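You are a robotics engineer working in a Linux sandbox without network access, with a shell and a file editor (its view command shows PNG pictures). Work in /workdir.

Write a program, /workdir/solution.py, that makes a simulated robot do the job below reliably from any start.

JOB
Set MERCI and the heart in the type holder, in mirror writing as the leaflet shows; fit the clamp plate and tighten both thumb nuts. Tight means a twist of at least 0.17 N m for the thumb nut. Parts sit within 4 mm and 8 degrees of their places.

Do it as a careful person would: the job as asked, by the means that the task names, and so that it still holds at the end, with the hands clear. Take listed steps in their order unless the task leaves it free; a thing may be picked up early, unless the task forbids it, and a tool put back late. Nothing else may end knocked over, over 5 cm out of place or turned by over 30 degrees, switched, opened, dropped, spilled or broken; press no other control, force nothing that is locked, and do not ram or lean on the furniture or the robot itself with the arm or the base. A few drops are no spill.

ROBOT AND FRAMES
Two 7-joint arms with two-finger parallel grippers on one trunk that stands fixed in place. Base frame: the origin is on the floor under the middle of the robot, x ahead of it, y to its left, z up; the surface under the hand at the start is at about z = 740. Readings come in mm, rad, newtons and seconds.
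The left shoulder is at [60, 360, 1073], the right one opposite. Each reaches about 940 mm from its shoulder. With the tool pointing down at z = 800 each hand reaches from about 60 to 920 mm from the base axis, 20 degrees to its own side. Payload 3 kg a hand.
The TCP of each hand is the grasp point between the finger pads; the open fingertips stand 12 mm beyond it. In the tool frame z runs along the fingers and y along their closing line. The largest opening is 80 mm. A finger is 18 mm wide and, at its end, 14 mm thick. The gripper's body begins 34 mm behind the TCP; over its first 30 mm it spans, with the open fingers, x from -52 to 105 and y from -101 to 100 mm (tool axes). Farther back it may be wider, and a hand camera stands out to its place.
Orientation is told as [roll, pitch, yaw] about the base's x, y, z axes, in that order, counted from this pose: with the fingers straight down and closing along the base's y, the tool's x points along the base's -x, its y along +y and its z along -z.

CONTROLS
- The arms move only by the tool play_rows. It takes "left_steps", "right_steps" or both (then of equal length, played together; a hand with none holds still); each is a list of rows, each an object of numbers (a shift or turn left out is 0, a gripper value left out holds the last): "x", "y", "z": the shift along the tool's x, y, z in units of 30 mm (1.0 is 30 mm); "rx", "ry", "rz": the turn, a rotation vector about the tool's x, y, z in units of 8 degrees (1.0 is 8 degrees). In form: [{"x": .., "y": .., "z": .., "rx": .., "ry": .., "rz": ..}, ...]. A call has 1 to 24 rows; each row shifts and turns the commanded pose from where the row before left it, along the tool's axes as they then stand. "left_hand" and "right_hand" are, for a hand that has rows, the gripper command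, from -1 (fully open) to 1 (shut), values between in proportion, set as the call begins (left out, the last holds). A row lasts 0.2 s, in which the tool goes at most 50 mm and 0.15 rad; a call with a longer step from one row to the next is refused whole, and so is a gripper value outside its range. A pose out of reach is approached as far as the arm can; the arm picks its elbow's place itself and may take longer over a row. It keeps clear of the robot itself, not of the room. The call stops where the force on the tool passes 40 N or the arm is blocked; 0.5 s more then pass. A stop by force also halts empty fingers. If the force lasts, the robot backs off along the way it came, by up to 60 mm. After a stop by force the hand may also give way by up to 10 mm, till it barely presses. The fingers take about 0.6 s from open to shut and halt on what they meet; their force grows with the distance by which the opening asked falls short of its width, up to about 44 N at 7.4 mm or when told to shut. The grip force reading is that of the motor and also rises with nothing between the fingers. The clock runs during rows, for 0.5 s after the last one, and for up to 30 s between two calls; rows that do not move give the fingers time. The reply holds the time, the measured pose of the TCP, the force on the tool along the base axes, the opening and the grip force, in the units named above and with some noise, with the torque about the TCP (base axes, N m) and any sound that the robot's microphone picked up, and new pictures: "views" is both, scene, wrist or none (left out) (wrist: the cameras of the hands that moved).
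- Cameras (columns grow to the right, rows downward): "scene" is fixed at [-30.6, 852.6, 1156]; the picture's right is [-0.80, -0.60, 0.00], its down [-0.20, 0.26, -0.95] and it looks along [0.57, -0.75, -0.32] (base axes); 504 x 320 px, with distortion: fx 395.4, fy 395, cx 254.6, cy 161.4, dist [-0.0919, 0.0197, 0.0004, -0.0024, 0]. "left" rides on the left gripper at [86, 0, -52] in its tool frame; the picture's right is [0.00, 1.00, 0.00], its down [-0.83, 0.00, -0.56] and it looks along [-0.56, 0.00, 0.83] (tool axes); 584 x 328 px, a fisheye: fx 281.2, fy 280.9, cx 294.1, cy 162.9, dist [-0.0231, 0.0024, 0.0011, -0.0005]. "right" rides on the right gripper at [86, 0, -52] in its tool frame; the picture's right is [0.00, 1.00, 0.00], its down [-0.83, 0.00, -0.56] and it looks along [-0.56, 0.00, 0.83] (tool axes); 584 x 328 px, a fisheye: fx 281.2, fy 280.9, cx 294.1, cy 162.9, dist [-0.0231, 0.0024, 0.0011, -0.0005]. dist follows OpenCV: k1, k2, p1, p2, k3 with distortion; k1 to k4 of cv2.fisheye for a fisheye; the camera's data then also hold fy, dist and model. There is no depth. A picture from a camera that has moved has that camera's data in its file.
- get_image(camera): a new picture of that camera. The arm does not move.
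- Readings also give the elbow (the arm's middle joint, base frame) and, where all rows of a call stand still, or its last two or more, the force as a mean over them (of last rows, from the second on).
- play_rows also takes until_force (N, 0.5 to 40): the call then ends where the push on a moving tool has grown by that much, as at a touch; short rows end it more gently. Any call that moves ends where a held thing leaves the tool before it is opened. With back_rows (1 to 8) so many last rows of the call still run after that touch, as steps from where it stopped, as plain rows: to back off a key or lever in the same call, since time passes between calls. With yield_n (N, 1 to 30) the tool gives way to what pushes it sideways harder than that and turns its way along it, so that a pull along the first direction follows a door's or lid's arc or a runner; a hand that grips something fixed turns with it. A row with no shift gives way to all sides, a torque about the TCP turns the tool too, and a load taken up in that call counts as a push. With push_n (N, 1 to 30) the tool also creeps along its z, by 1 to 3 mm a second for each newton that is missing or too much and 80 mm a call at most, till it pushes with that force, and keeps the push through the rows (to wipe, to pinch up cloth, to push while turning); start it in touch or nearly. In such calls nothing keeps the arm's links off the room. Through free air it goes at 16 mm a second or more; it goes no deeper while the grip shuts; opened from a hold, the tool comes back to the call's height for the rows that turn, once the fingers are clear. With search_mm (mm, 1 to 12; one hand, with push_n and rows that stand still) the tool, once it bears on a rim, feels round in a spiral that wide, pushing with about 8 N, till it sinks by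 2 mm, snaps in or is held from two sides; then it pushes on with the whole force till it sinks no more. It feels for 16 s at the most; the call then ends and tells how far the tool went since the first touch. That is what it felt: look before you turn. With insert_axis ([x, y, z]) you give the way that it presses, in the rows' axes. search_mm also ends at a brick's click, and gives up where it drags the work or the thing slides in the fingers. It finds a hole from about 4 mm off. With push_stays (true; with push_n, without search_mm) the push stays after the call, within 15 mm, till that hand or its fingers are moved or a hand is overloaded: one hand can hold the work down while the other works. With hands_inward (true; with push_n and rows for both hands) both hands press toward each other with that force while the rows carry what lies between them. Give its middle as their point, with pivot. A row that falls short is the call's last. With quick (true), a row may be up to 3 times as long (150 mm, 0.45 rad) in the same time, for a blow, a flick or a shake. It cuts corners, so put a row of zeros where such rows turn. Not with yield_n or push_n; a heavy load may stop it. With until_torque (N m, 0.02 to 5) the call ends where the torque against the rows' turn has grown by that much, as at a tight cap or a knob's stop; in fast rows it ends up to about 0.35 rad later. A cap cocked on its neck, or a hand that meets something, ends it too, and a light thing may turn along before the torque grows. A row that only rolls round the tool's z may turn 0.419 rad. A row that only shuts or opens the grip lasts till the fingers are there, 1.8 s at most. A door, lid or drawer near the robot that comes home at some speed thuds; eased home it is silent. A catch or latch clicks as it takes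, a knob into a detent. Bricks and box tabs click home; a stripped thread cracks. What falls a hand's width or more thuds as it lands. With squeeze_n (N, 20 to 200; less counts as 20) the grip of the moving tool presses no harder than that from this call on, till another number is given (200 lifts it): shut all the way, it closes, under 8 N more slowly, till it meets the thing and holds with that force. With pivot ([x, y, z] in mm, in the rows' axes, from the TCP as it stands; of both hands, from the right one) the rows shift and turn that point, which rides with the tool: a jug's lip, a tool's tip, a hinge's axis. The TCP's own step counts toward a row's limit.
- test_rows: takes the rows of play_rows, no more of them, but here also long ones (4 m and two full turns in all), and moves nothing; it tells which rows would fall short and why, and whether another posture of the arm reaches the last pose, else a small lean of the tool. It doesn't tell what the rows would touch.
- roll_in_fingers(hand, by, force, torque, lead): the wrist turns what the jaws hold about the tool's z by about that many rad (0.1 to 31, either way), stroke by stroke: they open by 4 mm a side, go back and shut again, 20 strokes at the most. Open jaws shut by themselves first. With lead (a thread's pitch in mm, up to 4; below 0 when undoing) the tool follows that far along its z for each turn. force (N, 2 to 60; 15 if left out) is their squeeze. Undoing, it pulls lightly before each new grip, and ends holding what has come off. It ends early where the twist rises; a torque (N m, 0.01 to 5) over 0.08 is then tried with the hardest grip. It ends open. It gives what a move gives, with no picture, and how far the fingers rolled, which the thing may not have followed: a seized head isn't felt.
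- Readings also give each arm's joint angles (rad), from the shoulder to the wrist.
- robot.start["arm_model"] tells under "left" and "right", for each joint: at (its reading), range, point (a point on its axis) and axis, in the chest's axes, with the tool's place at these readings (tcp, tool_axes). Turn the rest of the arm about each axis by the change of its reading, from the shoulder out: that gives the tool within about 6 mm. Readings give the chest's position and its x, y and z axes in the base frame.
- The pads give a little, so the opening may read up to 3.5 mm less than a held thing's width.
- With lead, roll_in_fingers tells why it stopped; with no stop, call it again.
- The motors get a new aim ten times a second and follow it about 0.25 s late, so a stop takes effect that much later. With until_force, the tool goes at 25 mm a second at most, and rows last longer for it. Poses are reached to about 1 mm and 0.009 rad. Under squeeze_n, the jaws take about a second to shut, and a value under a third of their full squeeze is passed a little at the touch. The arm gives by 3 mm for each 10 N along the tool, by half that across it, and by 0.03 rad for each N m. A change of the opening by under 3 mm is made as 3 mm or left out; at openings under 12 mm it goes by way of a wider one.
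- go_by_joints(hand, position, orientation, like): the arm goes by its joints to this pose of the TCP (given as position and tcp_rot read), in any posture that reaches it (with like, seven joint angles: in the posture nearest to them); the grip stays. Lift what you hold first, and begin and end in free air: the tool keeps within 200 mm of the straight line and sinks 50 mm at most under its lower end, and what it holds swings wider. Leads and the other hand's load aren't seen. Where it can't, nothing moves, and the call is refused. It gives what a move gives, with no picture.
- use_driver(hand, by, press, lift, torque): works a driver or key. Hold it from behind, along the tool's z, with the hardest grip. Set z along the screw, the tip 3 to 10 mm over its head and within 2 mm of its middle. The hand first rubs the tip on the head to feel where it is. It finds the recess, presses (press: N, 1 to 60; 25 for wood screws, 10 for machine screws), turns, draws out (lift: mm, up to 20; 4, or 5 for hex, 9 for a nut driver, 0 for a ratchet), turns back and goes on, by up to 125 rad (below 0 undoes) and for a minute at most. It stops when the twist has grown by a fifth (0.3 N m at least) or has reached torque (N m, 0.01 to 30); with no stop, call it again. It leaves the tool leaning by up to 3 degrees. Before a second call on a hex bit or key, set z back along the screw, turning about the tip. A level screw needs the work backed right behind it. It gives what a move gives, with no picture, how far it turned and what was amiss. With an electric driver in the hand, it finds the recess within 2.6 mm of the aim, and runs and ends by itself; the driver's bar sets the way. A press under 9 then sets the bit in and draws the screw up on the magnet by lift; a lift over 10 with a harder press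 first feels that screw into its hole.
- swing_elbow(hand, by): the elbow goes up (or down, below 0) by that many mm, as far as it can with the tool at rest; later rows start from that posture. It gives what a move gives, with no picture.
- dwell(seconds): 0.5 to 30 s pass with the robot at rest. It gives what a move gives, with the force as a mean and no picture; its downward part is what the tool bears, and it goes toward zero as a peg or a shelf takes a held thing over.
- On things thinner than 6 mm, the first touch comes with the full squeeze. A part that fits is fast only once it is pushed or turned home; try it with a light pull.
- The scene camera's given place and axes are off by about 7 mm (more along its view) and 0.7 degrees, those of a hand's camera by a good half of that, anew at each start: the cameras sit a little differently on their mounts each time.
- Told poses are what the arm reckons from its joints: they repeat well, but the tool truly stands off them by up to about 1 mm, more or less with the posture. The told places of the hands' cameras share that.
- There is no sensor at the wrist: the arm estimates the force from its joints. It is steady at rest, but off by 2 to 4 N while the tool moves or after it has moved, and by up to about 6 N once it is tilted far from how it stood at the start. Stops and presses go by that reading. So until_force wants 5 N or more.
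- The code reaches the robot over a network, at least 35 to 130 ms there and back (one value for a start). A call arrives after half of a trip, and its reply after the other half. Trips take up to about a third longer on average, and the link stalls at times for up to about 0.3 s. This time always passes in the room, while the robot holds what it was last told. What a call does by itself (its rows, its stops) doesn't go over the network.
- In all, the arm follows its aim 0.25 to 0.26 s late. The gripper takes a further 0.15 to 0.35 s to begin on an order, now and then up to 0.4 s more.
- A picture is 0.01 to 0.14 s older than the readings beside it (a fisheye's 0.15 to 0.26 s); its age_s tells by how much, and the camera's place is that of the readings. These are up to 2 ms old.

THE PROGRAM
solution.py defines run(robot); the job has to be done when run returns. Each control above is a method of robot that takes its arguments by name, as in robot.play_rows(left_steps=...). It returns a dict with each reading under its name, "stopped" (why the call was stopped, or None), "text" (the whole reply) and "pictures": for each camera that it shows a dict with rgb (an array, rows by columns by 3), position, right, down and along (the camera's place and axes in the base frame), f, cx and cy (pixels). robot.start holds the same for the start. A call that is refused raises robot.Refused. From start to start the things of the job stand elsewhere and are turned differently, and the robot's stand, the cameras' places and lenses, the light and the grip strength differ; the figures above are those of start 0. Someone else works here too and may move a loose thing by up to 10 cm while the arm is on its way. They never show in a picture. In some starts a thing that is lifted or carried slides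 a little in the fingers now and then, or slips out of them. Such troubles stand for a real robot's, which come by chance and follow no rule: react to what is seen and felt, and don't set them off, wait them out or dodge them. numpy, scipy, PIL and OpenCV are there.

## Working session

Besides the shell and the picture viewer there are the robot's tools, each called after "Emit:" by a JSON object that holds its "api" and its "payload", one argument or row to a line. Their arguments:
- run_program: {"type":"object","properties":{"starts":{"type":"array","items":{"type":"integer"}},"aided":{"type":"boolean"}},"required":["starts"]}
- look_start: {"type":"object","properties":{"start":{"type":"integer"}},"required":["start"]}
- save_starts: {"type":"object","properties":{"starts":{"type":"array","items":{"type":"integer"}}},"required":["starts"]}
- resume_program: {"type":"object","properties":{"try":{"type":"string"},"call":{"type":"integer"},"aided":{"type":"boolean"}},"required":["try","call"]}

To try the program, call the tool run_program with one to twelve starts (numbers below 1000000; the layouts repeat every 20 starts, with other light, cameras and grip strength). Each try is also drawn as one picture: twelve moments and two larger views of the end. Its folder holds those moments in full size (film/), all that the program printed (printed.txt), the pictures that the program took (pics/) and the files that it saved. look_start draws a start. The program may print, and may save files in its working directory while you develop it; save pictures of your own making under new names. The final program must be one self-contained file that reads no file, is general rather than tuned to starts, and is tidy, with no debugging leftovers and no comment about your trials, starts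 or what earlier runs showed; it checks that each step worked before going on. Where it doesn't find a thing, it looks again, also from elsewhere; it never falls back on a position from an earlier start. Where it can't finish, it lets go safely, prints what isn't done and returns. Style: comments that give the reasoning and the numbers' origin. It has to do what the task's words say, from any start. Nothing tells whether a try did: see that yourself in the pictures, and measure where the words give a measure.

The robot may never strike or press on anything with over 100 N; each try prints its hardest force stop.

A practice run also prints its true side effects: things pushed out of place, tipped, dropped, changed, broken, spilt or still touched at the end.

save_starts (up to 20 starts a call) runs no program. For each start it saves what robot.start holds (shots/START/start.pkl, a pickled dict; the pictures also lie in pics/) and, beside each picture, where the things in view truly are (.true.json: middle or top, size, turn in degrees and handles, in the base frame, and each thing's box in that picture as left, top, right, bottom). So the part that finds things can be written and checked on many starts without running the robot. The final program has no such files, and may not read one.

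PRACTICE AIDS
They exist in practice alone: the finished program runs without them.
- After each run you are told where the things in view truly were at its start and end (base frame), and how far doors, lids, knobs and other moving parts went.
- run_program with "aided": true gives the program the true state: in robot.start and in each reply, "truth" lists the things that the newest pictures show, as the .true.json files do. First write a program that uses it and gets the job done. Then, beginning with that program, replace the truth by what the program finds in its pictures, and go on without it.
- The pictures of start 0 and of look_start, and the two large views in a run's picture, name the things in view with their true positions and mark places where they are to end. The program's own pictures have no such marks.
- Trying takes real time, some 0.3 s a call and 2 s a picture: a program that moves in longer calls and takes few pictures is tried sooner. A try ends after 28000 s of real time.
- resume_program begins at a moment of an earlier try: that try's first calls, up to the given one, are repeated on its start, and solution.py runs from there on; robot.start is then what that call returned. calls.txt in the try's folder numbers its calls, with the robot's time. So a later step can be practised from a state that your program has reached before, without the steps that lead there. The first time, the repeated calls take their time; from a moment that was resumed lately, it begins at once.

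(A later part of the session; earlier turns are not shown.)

```bash
cd /workdir && cat src/40_arm.py src/50_bench.py
```

```text
# ----------------------------------------------------------------------------- the arms

# The hand in tool axes, from its description and from its outline in the other hand's camera.
FINGERTIP = 12.0
HAND_BODY = [
    Box((-24, 24), (-102, 102), (-155, -34)),
    Box((-52, -30), (-16, 16), (-80, -44)),                                     # housing opposite the camera
    Box((-13, 13), (-14, 14), (-13, 13), frame((92, 0, -64), pitch=-34)),       # camera
    Box((26, 80), (-6, 6), (-98, -66)),                                         # its stalk
]
HAND_POINTS = np.vstack([box.surface(12) for box in HAND_BODY])
# The left hand's waiting place, which the right one mirrors: well above the leaflets, which are 265 mm high.
PARKED = (340, 670, 1120, 20, 0, 0)


def finger_boxes(gap):
    """Both fingers at an opening: 14.5 mm thick at the tip, spreading to 27 mm at the root."""
    boxes = []
    for half_width, inner, outer, z in ((9, 0, 14.5, (-8, FINGERTIP)), (10, 8, 20, (-16, -8)), (11, 8, 27, (-34, -16))):
        for side in (-1, 1):
            boxes.append(Box((-half_width, half_width), sorted(side * (gap / 2 + np.array([inner, outer]))), z))
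    return boxes


def hand_points(gap, load=()):
    """Points on the hand, its fingers and the boxes (in tool axes) that it carries."""
    return np.vstack([HAND_POINTS] + [box.surface(4.5) for box in finger_boxes(gap)]
                     + [box.surface(8) for box in load])


def between(a, b, shift, turn):
    """Waypoints from just after a up to b, at most shift mm and turn degrees apart."""
    count = max(1, int(np.ceil(max(np.linalg.norm(b[:3] - a[:3]) / shift, np.linalg.norm(b[3:] - a[3:]) / turn))))
    return [a + (b - a) * i / count for i in range(1, count + 1)]


def along_path(start, path, shift, turn):
    ways = []
    for a, b in zip([start] + list(path), path):
        ways += between(a, b, shift, turn)
    return ways


def rows_through(start, ways):
    """play_rows steps (units of 30 mm and 8 degrees, in tool axes) that lead through waypoints."""
    rows, last = [], tool_frame(start)
    for way in ways:
        pose = tool_frame(way)
        step = inverse(last) @ pose
        turn = Rotation.from_matrix(step[:3, :3]).as_rotvec(degrees=True)
        rows.append(dict(zip(("x", "y", "z", "rx", "ry", "rz"), np.r_[step[:3, 3] / 30, turn / 8].tolist())))
        last = pose
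    return rows


def raised(way, by):
    return way + [0, 0, by, 0, 0, 0]


def turned(way, by):
    return way + [0, 0, 0, by, 0, 0]


def lifted(way, points, extra=0.0):
    """A waypoint raised till the hand's points pass over all but the leaflets: a stamp in the holder is 41 mm high."""
    return raised(way, max(0, TABLE + 48 + extra - apply(tool_frame(way), points)[:, 2].min()))


class Arm:
    """One arm: its readings, its motions and its camera."""

    # Link lengths from arm_model: shoulder to elbow, elbow to wrist, wrist to the hand's axis, and on to the TCP.
    UPPER, FOREARM, CRANK, HAND = 326.6, 392.8, 88.0, 207.0
    FOREARM_BEND = np.arctan2(82.5, 384)
    MAX_ROWS = 24

    def __init__(self, robot, side):
        self.robot, self.side, self.reply = robot, side, robot.start
        self.sign = 1 if side == "left" else -1
        model = robot.start["arm_model"][side]
        self.shoulder = np.array(robot.start["chest position"]) + model["point"][0]
        self.twist_range = np.degrees(model["range"][6])
        self.aim = waypoint(self.pose)
        self.opening = 80.0
        self.load = []
        self.eye = Eye(self.pose, robot.start["pictures"][side])
        self.calibrated = False
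        self.parked_joints = None

    def reading(self, name):
        return np.array(self.reply[f"{self.side}_{name}"])

    @property
    def pose(self):
        roll, pitch, yaw = np.degrees(self.reading("tcp_rot"))
        return tool_frame(np.r_[self.reading("position"), yaw, pitch, roll])

    @property
    def where(self):
        return waypoint(self.pose, self.aim[3])

    @property
    def gap(self):
        return float(self.reading("finger_gap"))

    @property
    def points(self):
        return hand_points(self.gap, self.load)

    def mirrored(self, way):
        """This arm's counterpart of a waypoint of the left arm."""
        return np.array(way, float) * (1, self.sign, 1, self.sign, 1, self.sign)

    # -- what the arm can reach

    def posture(self, way):
        """Elbow, wrist, wrist bend and last joint's angle with the elbow up, which the arm prefers."""
        pose = tool_frame(way)
        axis = pose[:3, 2]
        head = pose[:3, 3] - self.HAND * axis
        back = (self.shoulder - head) * [1, 1, 0]
        for _ in range(4):
            back = unit(back - (back @ axis) * axis)
            wrist = head + self.CRANK * back
            span = np.linalg.norm(wrist - self.shoulder)
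            out = (wrist - self.shoulder) / span
            over = unit(UP - out[2] * out)
            angle = np.arccos(np.clip((span ** 2 + self.FOREARM ** 2 - self.UPPER ** 2)
                                      / (2 * span * self.FOREARM), -1, 1))
            forearm = np.cos(angle + self.FOREARM_BEND) * out - np.sin(angle + self.FOREARM_BEND) * over
            # The small second term keeps the wrist's hinge defined where hand and forearm line up.
            hinge = np.cross(forearm, axis)
            plane = np.cross(over, out)
            hinge = unit(hinge * np.sign(hinge @ plane) + 0.1 * plane)
            back = np.cross(hinge, axis)
        elbow = wrist - self.FOREARM * (np.cos(angle) * out - np.sin(angle) * over)
        bend = np.degrees(np.arctan2(-forearm @ back, forearm @ axis))
        twist = -np.degrees(np.arctan2(np.cross(back, pose[:3, 0]) @ axis, back @ pose[:3, 0]))
        rough = way[3] - self.bearing(way)
        return elbow, wrist, bend, self.sign * (rough + wrap(twist - rough))

    def bearing(self, way):
        return np.degrees(np.arctan2(way[1] - self.shoulder[1], way[0] - self.shoulder[0]))

    def strain(self, way):
        """0 for an easy pose, over 1 where the elbow would have to swing far out, infinite out of reach."""
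        _, wrist, bend, twist = self.posture(way)
        span = np.linalg.norm(wrist - self.shoulder)
        spare = min(twist - self.twist_range[0], self.twist_range[1] - twist)
        # The elbow is straight at a span of 719 mm and folded to its stop at 213 mm.
        if not 140 < span < 705 or spare < -15 or bend < -30:
            return np.inf
        # Far across the body the shoulder joints come to their stops.
        return max(0, (span - 660) / 60) + max(0, (290 - span) / 70) + max(0, (20 - spare) / 20) \
            + max(0, (15 - bend) / 20) + max(0, (-55 - self.sign * self.bearing(way)) / 12)

    def ways_for(self, pose):
        """The waypoints, a whole turn apart, that give a tool pose; the easiest first."""
        way = waypoint(pose)
        ways = [turned(way, by) for by in (-360, 0, 360)]
        ways = [(self.strain(w), i, w) for i, w in enumerate(ways) if abs(w[3] - self.bearing(w)) < 260]
        return [w for strain, _, w in sorted(ways) if strain < np.inf]

    def clearance(self, ways, obstacles, points, give_up=0.0):
        """Least distance of the hand's points, the wrist and the forearm from the obstacles."""
        least = np.inf
        for way in ways:
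            pose = tool_frame(way)
            elbow, wrist, _, _ = self.posture(way)
            hand = apply(pose, points)
            # The links are about 50 mm in radius; 10 mm more allow for another place of the elbow.
            links = np.vstack([apply(pose, [(0, 0, -z) for z in (160, 207, 245)]), np.linspace(wrist, elbow, 6)])
            for box in obstacles:
                least = min(least, box.distance(links).min() - 60)
                if box.distance(way[:3]) < 200:
                    least = min(least, box.distance(hand).min())
            if least < give_up:
                break
        return least

    def reaches(self, path):
        """Ask the robot whether it can follow a path from here, clear of itself."""
        rows = rows_through(self.aim, along_path(self.aim, path, 400, 60))
        if len(rows) > self.MAX_ROWS:
            return False
        try:
            return "fall short" not in self.robot.test_rows(**{f"{self.side}_steps": rows})["text"]
        except self.robot.Refused:
            return False

    def route(self, start, goal, obstacles, points):
        """Free paths to a goal, the shortest first: up, across and down, by way of one more point if need be."""
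        if self.clearance([goal], obstacles, points) < 0:
            return
        options = []
        for extra in (0, 70, 160, 290):
            a, b = lifted(start, points, extra), lifted(goal, points, extra)
            options.append([a, b])
            for dx, dy in itertools.product((0, -70, 70, -150, 150), (0, -120, 120)):
                via = (a + b) / 2 + [dx, dy, 0, 0, 0, 0]
                options.append([a, via, b])
                options.append([a, np.r_[via[:3], a[3:]], np.r_[via[:3], b[3:]], b])

        def length(path):
            ways = np.array([start] + path + [goal])
            return np.linalg.norm(np.diff(ways[:, :3], axis=0), axis=1).sum() + 30 * len(path)

        allowed = max(1.0, self.strain(start), self.strain(goal)) + 0.8
        # The start itself may be a little too near to something that has been seen since.
        least = min(0, self.clearance([start], obstacles, points))
        for path in sorted(options, key=length):
            ways = along_path(path[0], path[1:], 30, 12)
            if max(map(self.strain, ways)) <= allowed and self.clearance(ways, obstacles, points, least) >= least:
                yield [w for w, before in zip(path, [start] + path) if np.abs(w - before).max() > 0.01] + [goal]

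    def path_to(self, goal, obstacles, then=()):
        """A free path from here that the robot agrees to follow, along with some further waypoints."""
        paths = self.route(self.aim, goal, obstacles, self.points)
        return next((path for path in itertools.islice(paths, 6) if self.reaches(path + list(then))), None)

    # -- motions

    def call(self, control, **arguments):
        try:
            self.reply = getattr(self.robot, control)(**arguments)
        except self.robot.Refused as refusal:
            raise Trouble(f"the robot refused a call ({refusal})")
        return self.reply["stopped"]

    def play(self, rows, **options):
        return self.call("play_rows", **{f"{self.side}_steps": rows}, **options)

    def spread(self, opening, **options):
        """Move the fingers and wait for them."""
        if opening != self.opening:
            self.opening = opening
            self.play([{}], **{f"{self.side}_hand": 1 - opening / 40}, **options)

    def move(self, path, shift=40.0, look=False):
        """Follow waypoints through free air; with look, end at rest and return the camera's view."""
        ways = along_path(self.aim, path, shift, min(8.0, shift / 2))
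        # A picture is up to 0.26 s old and the arm 0.25 s late: one more row lets both catch up.
        ways += ways[-1:] * look
        for first in range(0, len(ways), self.MAX_ROWS):
            part = ways[first:first + self.MAX_ROWS]
            views = "wrist" if look and first + self.MAX_ROWS >= len(ways) else "none"
            # After fast rows the arm may still lag by some mm; then it gets one more.
            for part in (part, part[-1:]):
                stopped = self.play(rows_through(self.aim, part), views=views)
                self.aim = part[-1]
                miss = self.where - self.aim
                if stopped or np.linalg.norm(miss[:3]) < 3:
                    break
            if stopped or np.linalg.norm(miss[:3]) > 6 or np.abs(miss[3:]).max() > 3:
                log("miss", stopped, miss, self.aim, self.reading("joint angles") * 57.3)
                self.aim = self.where
                raise Trouble(f"the {self.side} arm did not get where it was sent ({stopped})")
        # The robot does not tell its commanded pose. Poses scatter evenly about it, so a running
        # mean of the misses keeps the two from drifting apart after stops.
        self.aim = self.aim + 0.25 * miss
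        return View(self.eye, self.pose, self.gap, self.reply["pictures"][self.side]) if look else None

    def follow(self, path, look=False):
        view = self.move(path, 25.0 if self.load else 45.0, look)
        # An elbow that had to swing out stays there, where the room and the other arm are in its way.
        if self.reading("elbow")[2] < self.posture(self.aim)[0][2] - 40:
            log("swing", self.side, self.aim, self.reading("elbow"), self.posture(self.aim)[0])
            self.call("swing_elbow", hand=self.side, by=300)
        return view

    def go(self, goal, obstacles, look=False):
        path = self.path_to(goal, obstacles)
        if path is None:
            self.park(obstacles)
            path = self.path_to(goal, obstacles)
        if path is None:
            raise Trouble(f"the {self.side} arm has no free way")
        return self.follow(path, look)

    def park(self, obstacles):
        """Go to the side and into the usual posture, since the shoulder joints can wind toward their stops."""
        goal = self.mirrored(PARKED)
        self.follow(self.path_to(goal, obstacles) or [np.r_[self.aim[:2], goal[2], self.aim[3:]]])
        if self.parked_joints is None:
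            self.parked_joints = self.reading("joint angles")
        if np.abs(self.aim - goal).max() > 5 or np.abs(self.reading("joint angles") - self.parked_joints).max() > 0.5:
            log("unwind", self.side, self.aim, self.reading("joint angles") * 10)
            self.call("go_by_joints", hand=self.side, position=goal[:3].tolist(),
                      orientation=np.radians(goal[:2:-1]).tolist(), like=self.parked_joints.tolist())
            self.aim = waypoint(self.pose)

    def press(self, goal, shift=2.0, force=6.0):
        """Creep toward a goal till something resists, and tell how far short of it the tool is.

        The force estimate wanders by up to 4 N; short rows keep the overshoot of a stop to a few N.
        """
        ways = between(self.aim, goal, shift, 3.0)
        for first in range(0, len(ways), self.MAX_ROWS):
            part = ways[first:first + self.MAX_ROWS]
            if self.play(rows_through(self.aim, part), until_force=force):
                self.aim = self.where
                break
            self.aim = part[-1]
        return float(np.linalg.norm(self.where[:3] - goal[:3]))

    def rise(self, extra=0.0, look=False):
        """Go straight up, clear of the things on the table."""
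        return self.move([lifted(self.aim, self.points, extra)], 15.0, look)

    def viewpoint(self, target, distance, yaw, pitch):
        """The tool pose at which the camera looks straight at a target from a distance."""
        pose = tool_frame([0, 0, 0, yaw, pitch, 0])
        pose[:3, 3] = target - apply(pose @ self.eye.mount, (0, 0, distance))
        return pose


# ----------------------------------------------------------------------------- the table

BOARD = TABLE + 6                                       # the top of the type board and of the plate's rest

# From the +x end of the slot, every letter's top toward the handle: that is the leaflet's mirror writing.
WORD = ("M", "E", "R", "C", "I", "heart")
NUTS = ("nut 1", "nut 2")
# A nut slides 4 mm over the stud's tip and then runs down a thread of 1 mm pitch to the plate.
NUT_STARTED, NUT_HOME, PITCH = STUD_TIP - 4, RIM + PLATE_THICKNESS, 1.0


def seats():
    """Where each part is to end in the holder. The letters stand close; the heart has the 3.5 mm that are left over."""
    places, end = {}, SLOT_LENGTH / 2
    for name in WORD[:-1]:
        places[name] = (end - WIDTHS[name] / 2, 0, SLOT_FLOOR)
        end -= WIDTHS[name]
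    places[WORD[-1]] = ((end - SLOT_LENGTH / 2) / 2, 0, SLOT_FLOOR)
    places["plate"] = (0, 0, RIM)
    places.update(zip(NUTS, [(x, 0, NUT_HOME) for x in (STUD_X, -STUD_X)]))
    return {name: frame(place) for name, place in places.items()}


SEATS = seats()


def distance_from(boxes, points):
    return np.min([box.distance(points) for box in boxes] + [np.full(np.shape(points)[:-1], np.inf)], 0)


def doubtful(views, points):
    """How many points may lie inside something: they show in the views, but never against the table or over a board."""
    seen, free = np.zeros((2, len(points)), bool)
    for view in views if len(points) else ():
        here, pixels = view.sees(points), view.project(points)
        seen |= here
        free |= here & (sample(view.table, pixels) + sample(view.wood, pixels) * (points[:, 2] > BOARD + 0.5) > 0.5)
    return int(np.sum(seen & ~free))


class Bench:
    """What is known of the table and of the things on it."""

    def __init__(self, views):
        self.views = views          # the latest survey
        self.holder = None
        self.ribs = []
        self.fitted = {}            # the parts in the holder, by the names of their seats
        self.loose = []             # the other parts that have been recognised
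        self.spots = []             # places with something of brass that has not been looked at closely
        self.clutter = []           # and those where it was neither a stamp nor a nut
        points = grid((120, 600), (-500, 500), TABLE)
        self.front = points[0, np.argmax(np.median(chart(views, points, "table"), 0) > 0), 0]
        # The table is 700 mm deep. A wall stands behind it, and reels 60 mm high along its last 130 mm.
        self.fixtures = [Box((self.front + depth, 1500), (-1500, 1500), (0, top))
                         for depth, top in ((-10, TABLE), (555, TABLE + 70), (680, 2000))]
        self.leaflets = []
        for score, pose in match(views, grid((self.front + 250, self.front + 560), (-1150, 1150), TABLE),
                                 LEAFLET_PATTERN, np.arange(-130, -49, 2.5)):
            if score > 0.5 and all(apart(pose, other) > 400 for other in self.leaflets):
                self.leaflets.append(align([LEAFLET], pose, views, ON_LEVEL)[0])
        self.fixtures += [box for pose in self.leaflets for box in LEAFLET.at(pose, 14)]

    def area(self, z):
        return grid((self.front - 20, self.front + 600), (-800, 800), z)

    @property
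    def known(self):
        return [*self.fitted.values(), *self.loose]

    def move_holder(self, pose):
        for part in self.fitted.values():
            part.pose = pose @ inverse(self.holder) @ part.pose
        self.holder = pose

    def parts(self, but=None, grown=0.0):
        return [box for part in self.known if part is not but for box in part.boxes(grown)]

    def levels(self, place):
        """The heights that a stamp or nut may rest on at a place."""
        on_holder = HEAD.at(self.holder).distance(np.r_[place[:2], TABLE + 1]) < 0
        return TABLE + np.array([SLOT_FLOOR, RIM, NUT_HOME]) if on_holder else np.array([TABLE, BOARD])

    def neighbours(self, place, but=None):
        """The boxes of known things that can show right beside a place."""
        boxes = self.parts(but, 0.8) + [box.at(self.holder, 1.0) for box in HANDLE] + [Steel(HEAD, self.holder)]
        return [box for box in boxes if box.distance(place) < 80]

    def obstacles(self, but=None, margin=2.0):
        unknown = [Box((-16, 16), (-16, 16), (0, 36), frame((*spot[:2], TABLE))) for spot in self.spots + self.clutter]
        if self.holder is None:
            return self.fixtures
        return self.fixtures + self.ribs + HOLDER.at(self.holder, margin) + self.parts(but, margin) + unknown + [
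            # The work places to either side hold things up to 140 mm high, 730 mm or more from the holder.
            Box((0, 1500), y + self.holder[1, 3], (0, TABLE + 160)) for y in np.array([(-2000, -680), (680, 2000)])]

    def fit_holder(self, views, plated, hidden, shift=0):
        """The holder's pose in close views, and the share of its edges that show there."""
        hidden = self.parts(self.fitted.get("plate")) + list(hidden)
        # The plate's edges run right beside the holder's, so both are fitted together.
        plate = PLATE.moved(SEATS["plate"])
        pose, share = align([HOLDER] + plated * [plate], self.holder @ frame((shift, 0, 0)), views, ON_LEVEL, (12, 8, 5, 3, 2), hidden)
        if plated:
            # The plate has some play across the row.
            pose, _ = align([HOLDER], pose, views, ON_LEVEL * (0.003, 1, 1, 1, 1, 1), (3, 2), hidden + plate.at(pose, 0.8))
        return pose, share

    def holder_places(self):
        """Where the holder may be, the likeliest first. It is on the work place before the robot, and moves little."""
        points = grid((self.front, self.front + 560), (-420, 420), TABLE + 16)
        places = [(score + 0.2 * (self.holder is not None and apart(pose, self.holder) < 130), pose)
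                  for score, pose in match(self.views, points, HOLDER_PATTERN, range(0, 360, 5))]
        return [pose for _, pose in best_of(places, 3)]

    def plate_places(self):
        """Where the plate may be, the likeliest first: on its rest, on the table or on top of the stamps."""
        places = [(score, frame((0, 0, z)) @ pose) for z in (RIB_TOP, 0, SLOT_FLOOR + LETTER_TOP)
                  for score, pose in match(self.views, self.area(TABLE + z + PLATE_THICKNESS), PLATE_PATTERN, range(0, 180, 5))[:2]]
        return [pose for _, pose in best_of(places, 4)]

    def find_spots(self):
        """Forget the parts that the survey no longer shows in their place, and list the other small yellow things."""
        self.loose = [part for part in self.loose
                      if part.kind == "plate" or chart(self.views, part.centre[None, None], "part")[0, 0] > 0]
        head, known = HEAD.at(self.holder), [box.at(self.holder) for box in HANDLE]
        known += [box for part in self.known if part.kind != "plate" for box in part.boxes()]
        radius = np.linalg.norm(grid((-27, 28), (-27, 28), 0), axis=-1)
        disc, ring = radius < 7, (radius > 20) & (radius < 28)
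        kernel = (disc / disc.sum() - ring / ring.sum()).astype(np.float32) / 2
        self.spots, self.clutter = [], []
        # The lower plane cuts whatever lies on the table or on a board, the upper one what lies on the holder.
        for z, reach in ((TABLE + 10, 620), (TABLE + 27, 15)):
            points = self.area(z)
            yellow = chart(self.views, points, "yellow")
            yellow[distance_from(known, points) < 8] = -1
            for at in peaks(cv2.filter2D(yellow, -1, kernel, borderType=cv2.BORDER_REPLICATE), 0.4, 12):
                place = points[at]
                if 0 < head.distance(place) < reach and distance_from(self.fixtures[1:], place) > -4 \
                        and all(np.hypot(*(place - spot)[:2]) > 17 for spot in self.spots):
                    self.spots.append(place)
        self.spots.sort(key=lambda spot: np.linalg.norm(spot - self.holder[:3, 3]))

    def free_places(self, but):
        """Places on the bare table with room all round for the hand, some way apart, near the holder first."""
        points = self.area(TABLE)
        things = self.obstacles(but)[1:] + [box for pose in self.leaflets for box in LEAFLET.at(pose, 60)]
        bare = (chart(self.views, points, "table") > 0.3) & (distance_from(things, points + 10 * UP) > 0)
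        room = CELL * cv2.distanceTransform(np.pad(bare, 1).astype(np.uint8), cv2.DIST_L2, 5)[1:-1, 1:-1]
        score = np.minimum(room, 75) - 0.1 * np.linalg.norm(points - self.holder[:3, 3], axis=-1) - 1000 * (room < 42)
        places = []
        while len(places) < 10 and score.max() > -500:
            places.append(points[np.unravel_index(np.argmax(score), score.shape)])
            score[np.linalg.norm(points - places[-1], axis=-1) < 70] = -1000
        return places
```

```bash
cd /workdir && cat src/60_grips.py
```

```text
# ----------------------------------------------------------------------------- grips

# The fingers open this much wider than a thing, since its place is known to about 1 mm; less where it is cramped.
PLAY, LEAST_PLAY = 9.0, 5.0


@cache
def sides(kind):
    """The pairs of faces to hold a thing by: (a frame between them, their half sizes along its x and z, their distance).

    The first two are the front and the back, for either way round of the hand.
    """
    if kind not in WIDTHS:
        height, width = (NUT_HEIGHT, 2 * NUT_RADIUS) if kind == "nut" else (PLATE_THICKNESS, 40.0)
        return [(frame((0, 0, height / 2), yaw), 4, height / 2, width) for yaw in (0, 180)]
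    half = WIDTHS[kind] / 2
    return [(frame((0, 0, (FOOT + FACE) / 2), yaw), half, (FACE - FOOT) / 2, 18.0) for yaw in (0, 180)] \
        + [(frame((0, 0, FACE / 2), yaw), 9, FACE / 2, 2 * half) for yaw in (90, 270)] \
        + [(frame((0, 0, LETTER_TOP / 2), roll=roll), half, 7, LETTER_TOP) for roll in (90, -90)]


@cache
def grip_places(kind, side, pitch, flush):
    """Where on a thing the TCP may be for one of its sides and a pitch of the tool, and each place's cost.

    By its front and back a stamp is held clear of its foot. With flush, the fingers also stay behind its
    +x side, so that it can go right up to the stamp before it.
    """
    middle, half_x, half_z, _ = sides(kind)[side]
    keep_off = []
    if kind in WIDTHS and side < 2:
        keep_off = [(x, 0, FOOT + 2) for x in np.linspace(-half_x, half_x, 15)]
        keep_off += flush * [(half_x - 1.5, 0, z) for z in np.arange(FOOT, LETTER_TOP + 1)]
    keep_off = apply(inverse(middle), np.reshape(keep_off, (-1, 3)))
    places = np.array([(x, 0, z) for x in np.arange(-20, 20.1, 0.5) for z in np.arange(-22, 22.1, 0.5)])
    axes = (frame(pitch=pitch) @ FINGERS_DOWN)[:3, :3]

    def under_finger(points, length):
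        x, _, z = np.moveaxis((points @ axes)[None] - (places @ axes)[:, None], -1, 0)
        return (np.abs(x) < 9) & (z < FINGERTIP) & (z > FINGERTIP - length)

    ticks = np.linspace(-0.9, 0.9, 10)
    area = under_finger(np.array([(half_x * u, 0, half_z * v) for u in ticks for v in ticks]), 18).mean(1) * 4 * half_x * half_z
    # 150 mm2 of pad hold any of the things safely; then the middle is best, and high is better than low.
    cost = 3 * ramp(area, 150, 0) + 0.03 * np.abs(places[:, 0]) - 0.002 * places[:, 2]
    good = (area > 22) & ~under_finger(keep_off, 46).any(1)
    places, cost = places[good], cost[good]
    if kind == "plate" and not flush:
        # The pads can bear its weight far off its middle, too.
        shifts = np.repeat(np.arange(-60, 61, 30), len(cost))
        places, cost = np.tile(places, (5, 1)) + np.outer(shifts, (1, 0, 0)), np.tile(cost, 5) + np.abs(shifts) / 50
    order = np.argsort(cost)
    return apply(middle, places[order]), cost[order]


def scattered(places, usable, count, spacing):
    """The indices of the first few usable places that lie some way apart."""
    chosen = []
    while usable.any() and len(chosen) < count:
        chosen.append(np.argmax(usable))
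        usable = usable & (np.linalg.norm(places - places[chosen[-1]], axis=1) > spacing)
    return chosen


def grips(part, goal, fine, cramped):
    """Ways to hold a part as it lies and as it is to end: (cost, the part's pose, the tool's pose in its frame, width).

    Fine grips are those for the holder: fingers in front of and behind the row, and nearly upright.
    For a cramped part more places on it are tried.
    """
    kind = part.kind
    count = 1 if kind == "nut" else 2 if fine else len(sides(kind))
    pitches = (0, -10, 10, -20, 20) if fine or kind == "plate" else range(-180, 180, 4)
    # A nut is the same at every turn and upside down, the plate and the I are after half a turn.
    spins = [frame(yaw=yaw) for yaw in range(0, 360, {"nut": 15, "plate": 180, "I": 180}.get(kind, 360))]
    spins += [spin @ frame((0, 0, NUT_HEIGHT), roll=180) for spin in spins if kind == "nut"]
    goal_level = Part(kind, goal).bottom
    # The fingertips go down to what the part rests on, or else stay above a board or the holder's rim beside it.
    levels = [part.bottom] + [level for level in (BOARD, TABLE + RIM + 1) if level > part.bottom + 1]
    for spin, side, pitch in itertools.product(spins, range(count), pitches):
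        middle, _, _, width = sides(kind)[side]
        pose, turn = part.pose @ spin, frame(-middle[:3, 3]) @ middle @ frame(pitch=pitch) @ FINGERS_DOWN
        here, there = (pose @ turn)[2, :3], (goal @ turn)[2, :3]
        # Leaning by over 53 degrees the wrist would touch the table, and far sooner about x, where the hand is wide.
        if max(here[2], there[2]) > -0.6 or abs(here[1]) > 0.55 or abs(there[1]) > 0.2:
            continue
        places, costs = grip_places(kind, side, pitch, fine)
        fingers = np.vstack([box.corners() for box in finger_boxes(width + PLAY)])

        def room(at, up, level):
            lowest = min((fingers @ up).min() - 1, (HAND_POINTS @ up).min() - 5)
            return apply(at, places)[:, 2] + lowest >= level - 0.01

        ending = room(goal, there, goal_level)
        tries, spacing = 6 if cramped else 1, 25 if kind == "plate" else 4
        for index in {i for level in levels for i in scattered(places, ending & room(pose, here, level), tries, spacing)}:
            lean = np.degrees(np.arccos(-np.array([here[2], there[2]]).clip(-1, 1)))
            yield costs[index] + lean @ (0.02, 0.06 if fine else 0.02), pose, frame(places[index]) @ turn, width


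class Plan:
    """How an arm takes a part (in a pose alike to its own) and where it puts it."""

    def __init__(self, arm, part, pose, grip, width, opening, pick, goal, place):
        self.arm, self.part, self.pose, self.grip, self.width, self.opening = arm, part, pose, grip, width, opening
        self.pick, self.goal, self.place = pick, goal, place


def approach(way, points):
    """Where the open hand starts down to a waypoint, along its pads' plane."""
    closing = tool_frame(way)[:3, 1]
    along = UP - closing[2] * closing
    return way + np.r_[along / along[2] * max(30, lifted(way, points, 1)[2] - way[2]), 0, 0, 0]


def best_plan(bench, part, goals, efforts, fine=False, cramped=False):
    """The cheapest way to move a part to one of some goals, which differ by shift and yaw only, or None.

    efforts gives, for each arm, a function that tells what it costs to start at a waypoint. Round a cramped
    part the fingers may brush its neighbours, which give way at a few N.
    """
    if not goals:
        return None
    things = bench.obstacles(part, 0.0)[1:]
    play, margin = (LEAST_PLAY, -1.0) if cramped else (PLAY, 1.5)

    def risk(arm, way, points, views, least):
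        top = approach(way, points)
        gap = arm.clearance([way, (way + top) / 2, top], things, points, least)
        if gap < least or arm.strain(top) > 2 or arm.clearance([way], bench.fixtures[:1], HAND_POINTS) < 2 \
                or arm.clearance([top], bench.obstacles(part), points) < 0:
            return np.inf
        # The things on the other work places are lower than 33 mm.
        low = apply(tool_frame(way), points)
        low = low[(low[:, 2] < TABLE + 33) & (HEAD.at(bench.holder).distance(low) > 30)]
        return 0.4 * max(0, 4 - gap) + 2 * max(0, 0.4 - gap) + 0.1 * doubtful(views, low)

    picks = [(cost + effort(way), arm, pose, grip, width, way) for cost, pose, grip, width in grips(part, goals[0], fine, cramped)
             for arm, effort in efforts.items() for way in arm.ways_for(pose @ grip)]
    best, least, ends = None, 30.0, {}
    for cost, arm, pose, grip, width, pick in sorted(picks, key=lambda entry: entry[0]):
        if cost >= least:
            break
        points = hand_points(width + play)
        cost += risk(arm, pick, points, part.views, margin)
        if cost >= least:
            continue
        key = arm, grip.tobytes()
        if key not in ends:
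            ends[key] = [(2 * arm.strain(way) + 0.005 * rank, goal, way)
                         for rank, goal in enumerate(goals) for way in arm.ways_for(goal @ grip)]
        for more, goal, place in sorted(((c + abs(way[3] - pick[3]) / 400, goal, way) for c, goal, way in ends[key]),
                                        key=lambda entry: entry[0]):
            if cost + more < least:
                total = cost + more + risk(arm, place, points, bench.views, 0.4)
                if total < least:
                    best, least = Plan(arm, part, pose, grip, width, width + play, pick, goal, place), total
    return best
```

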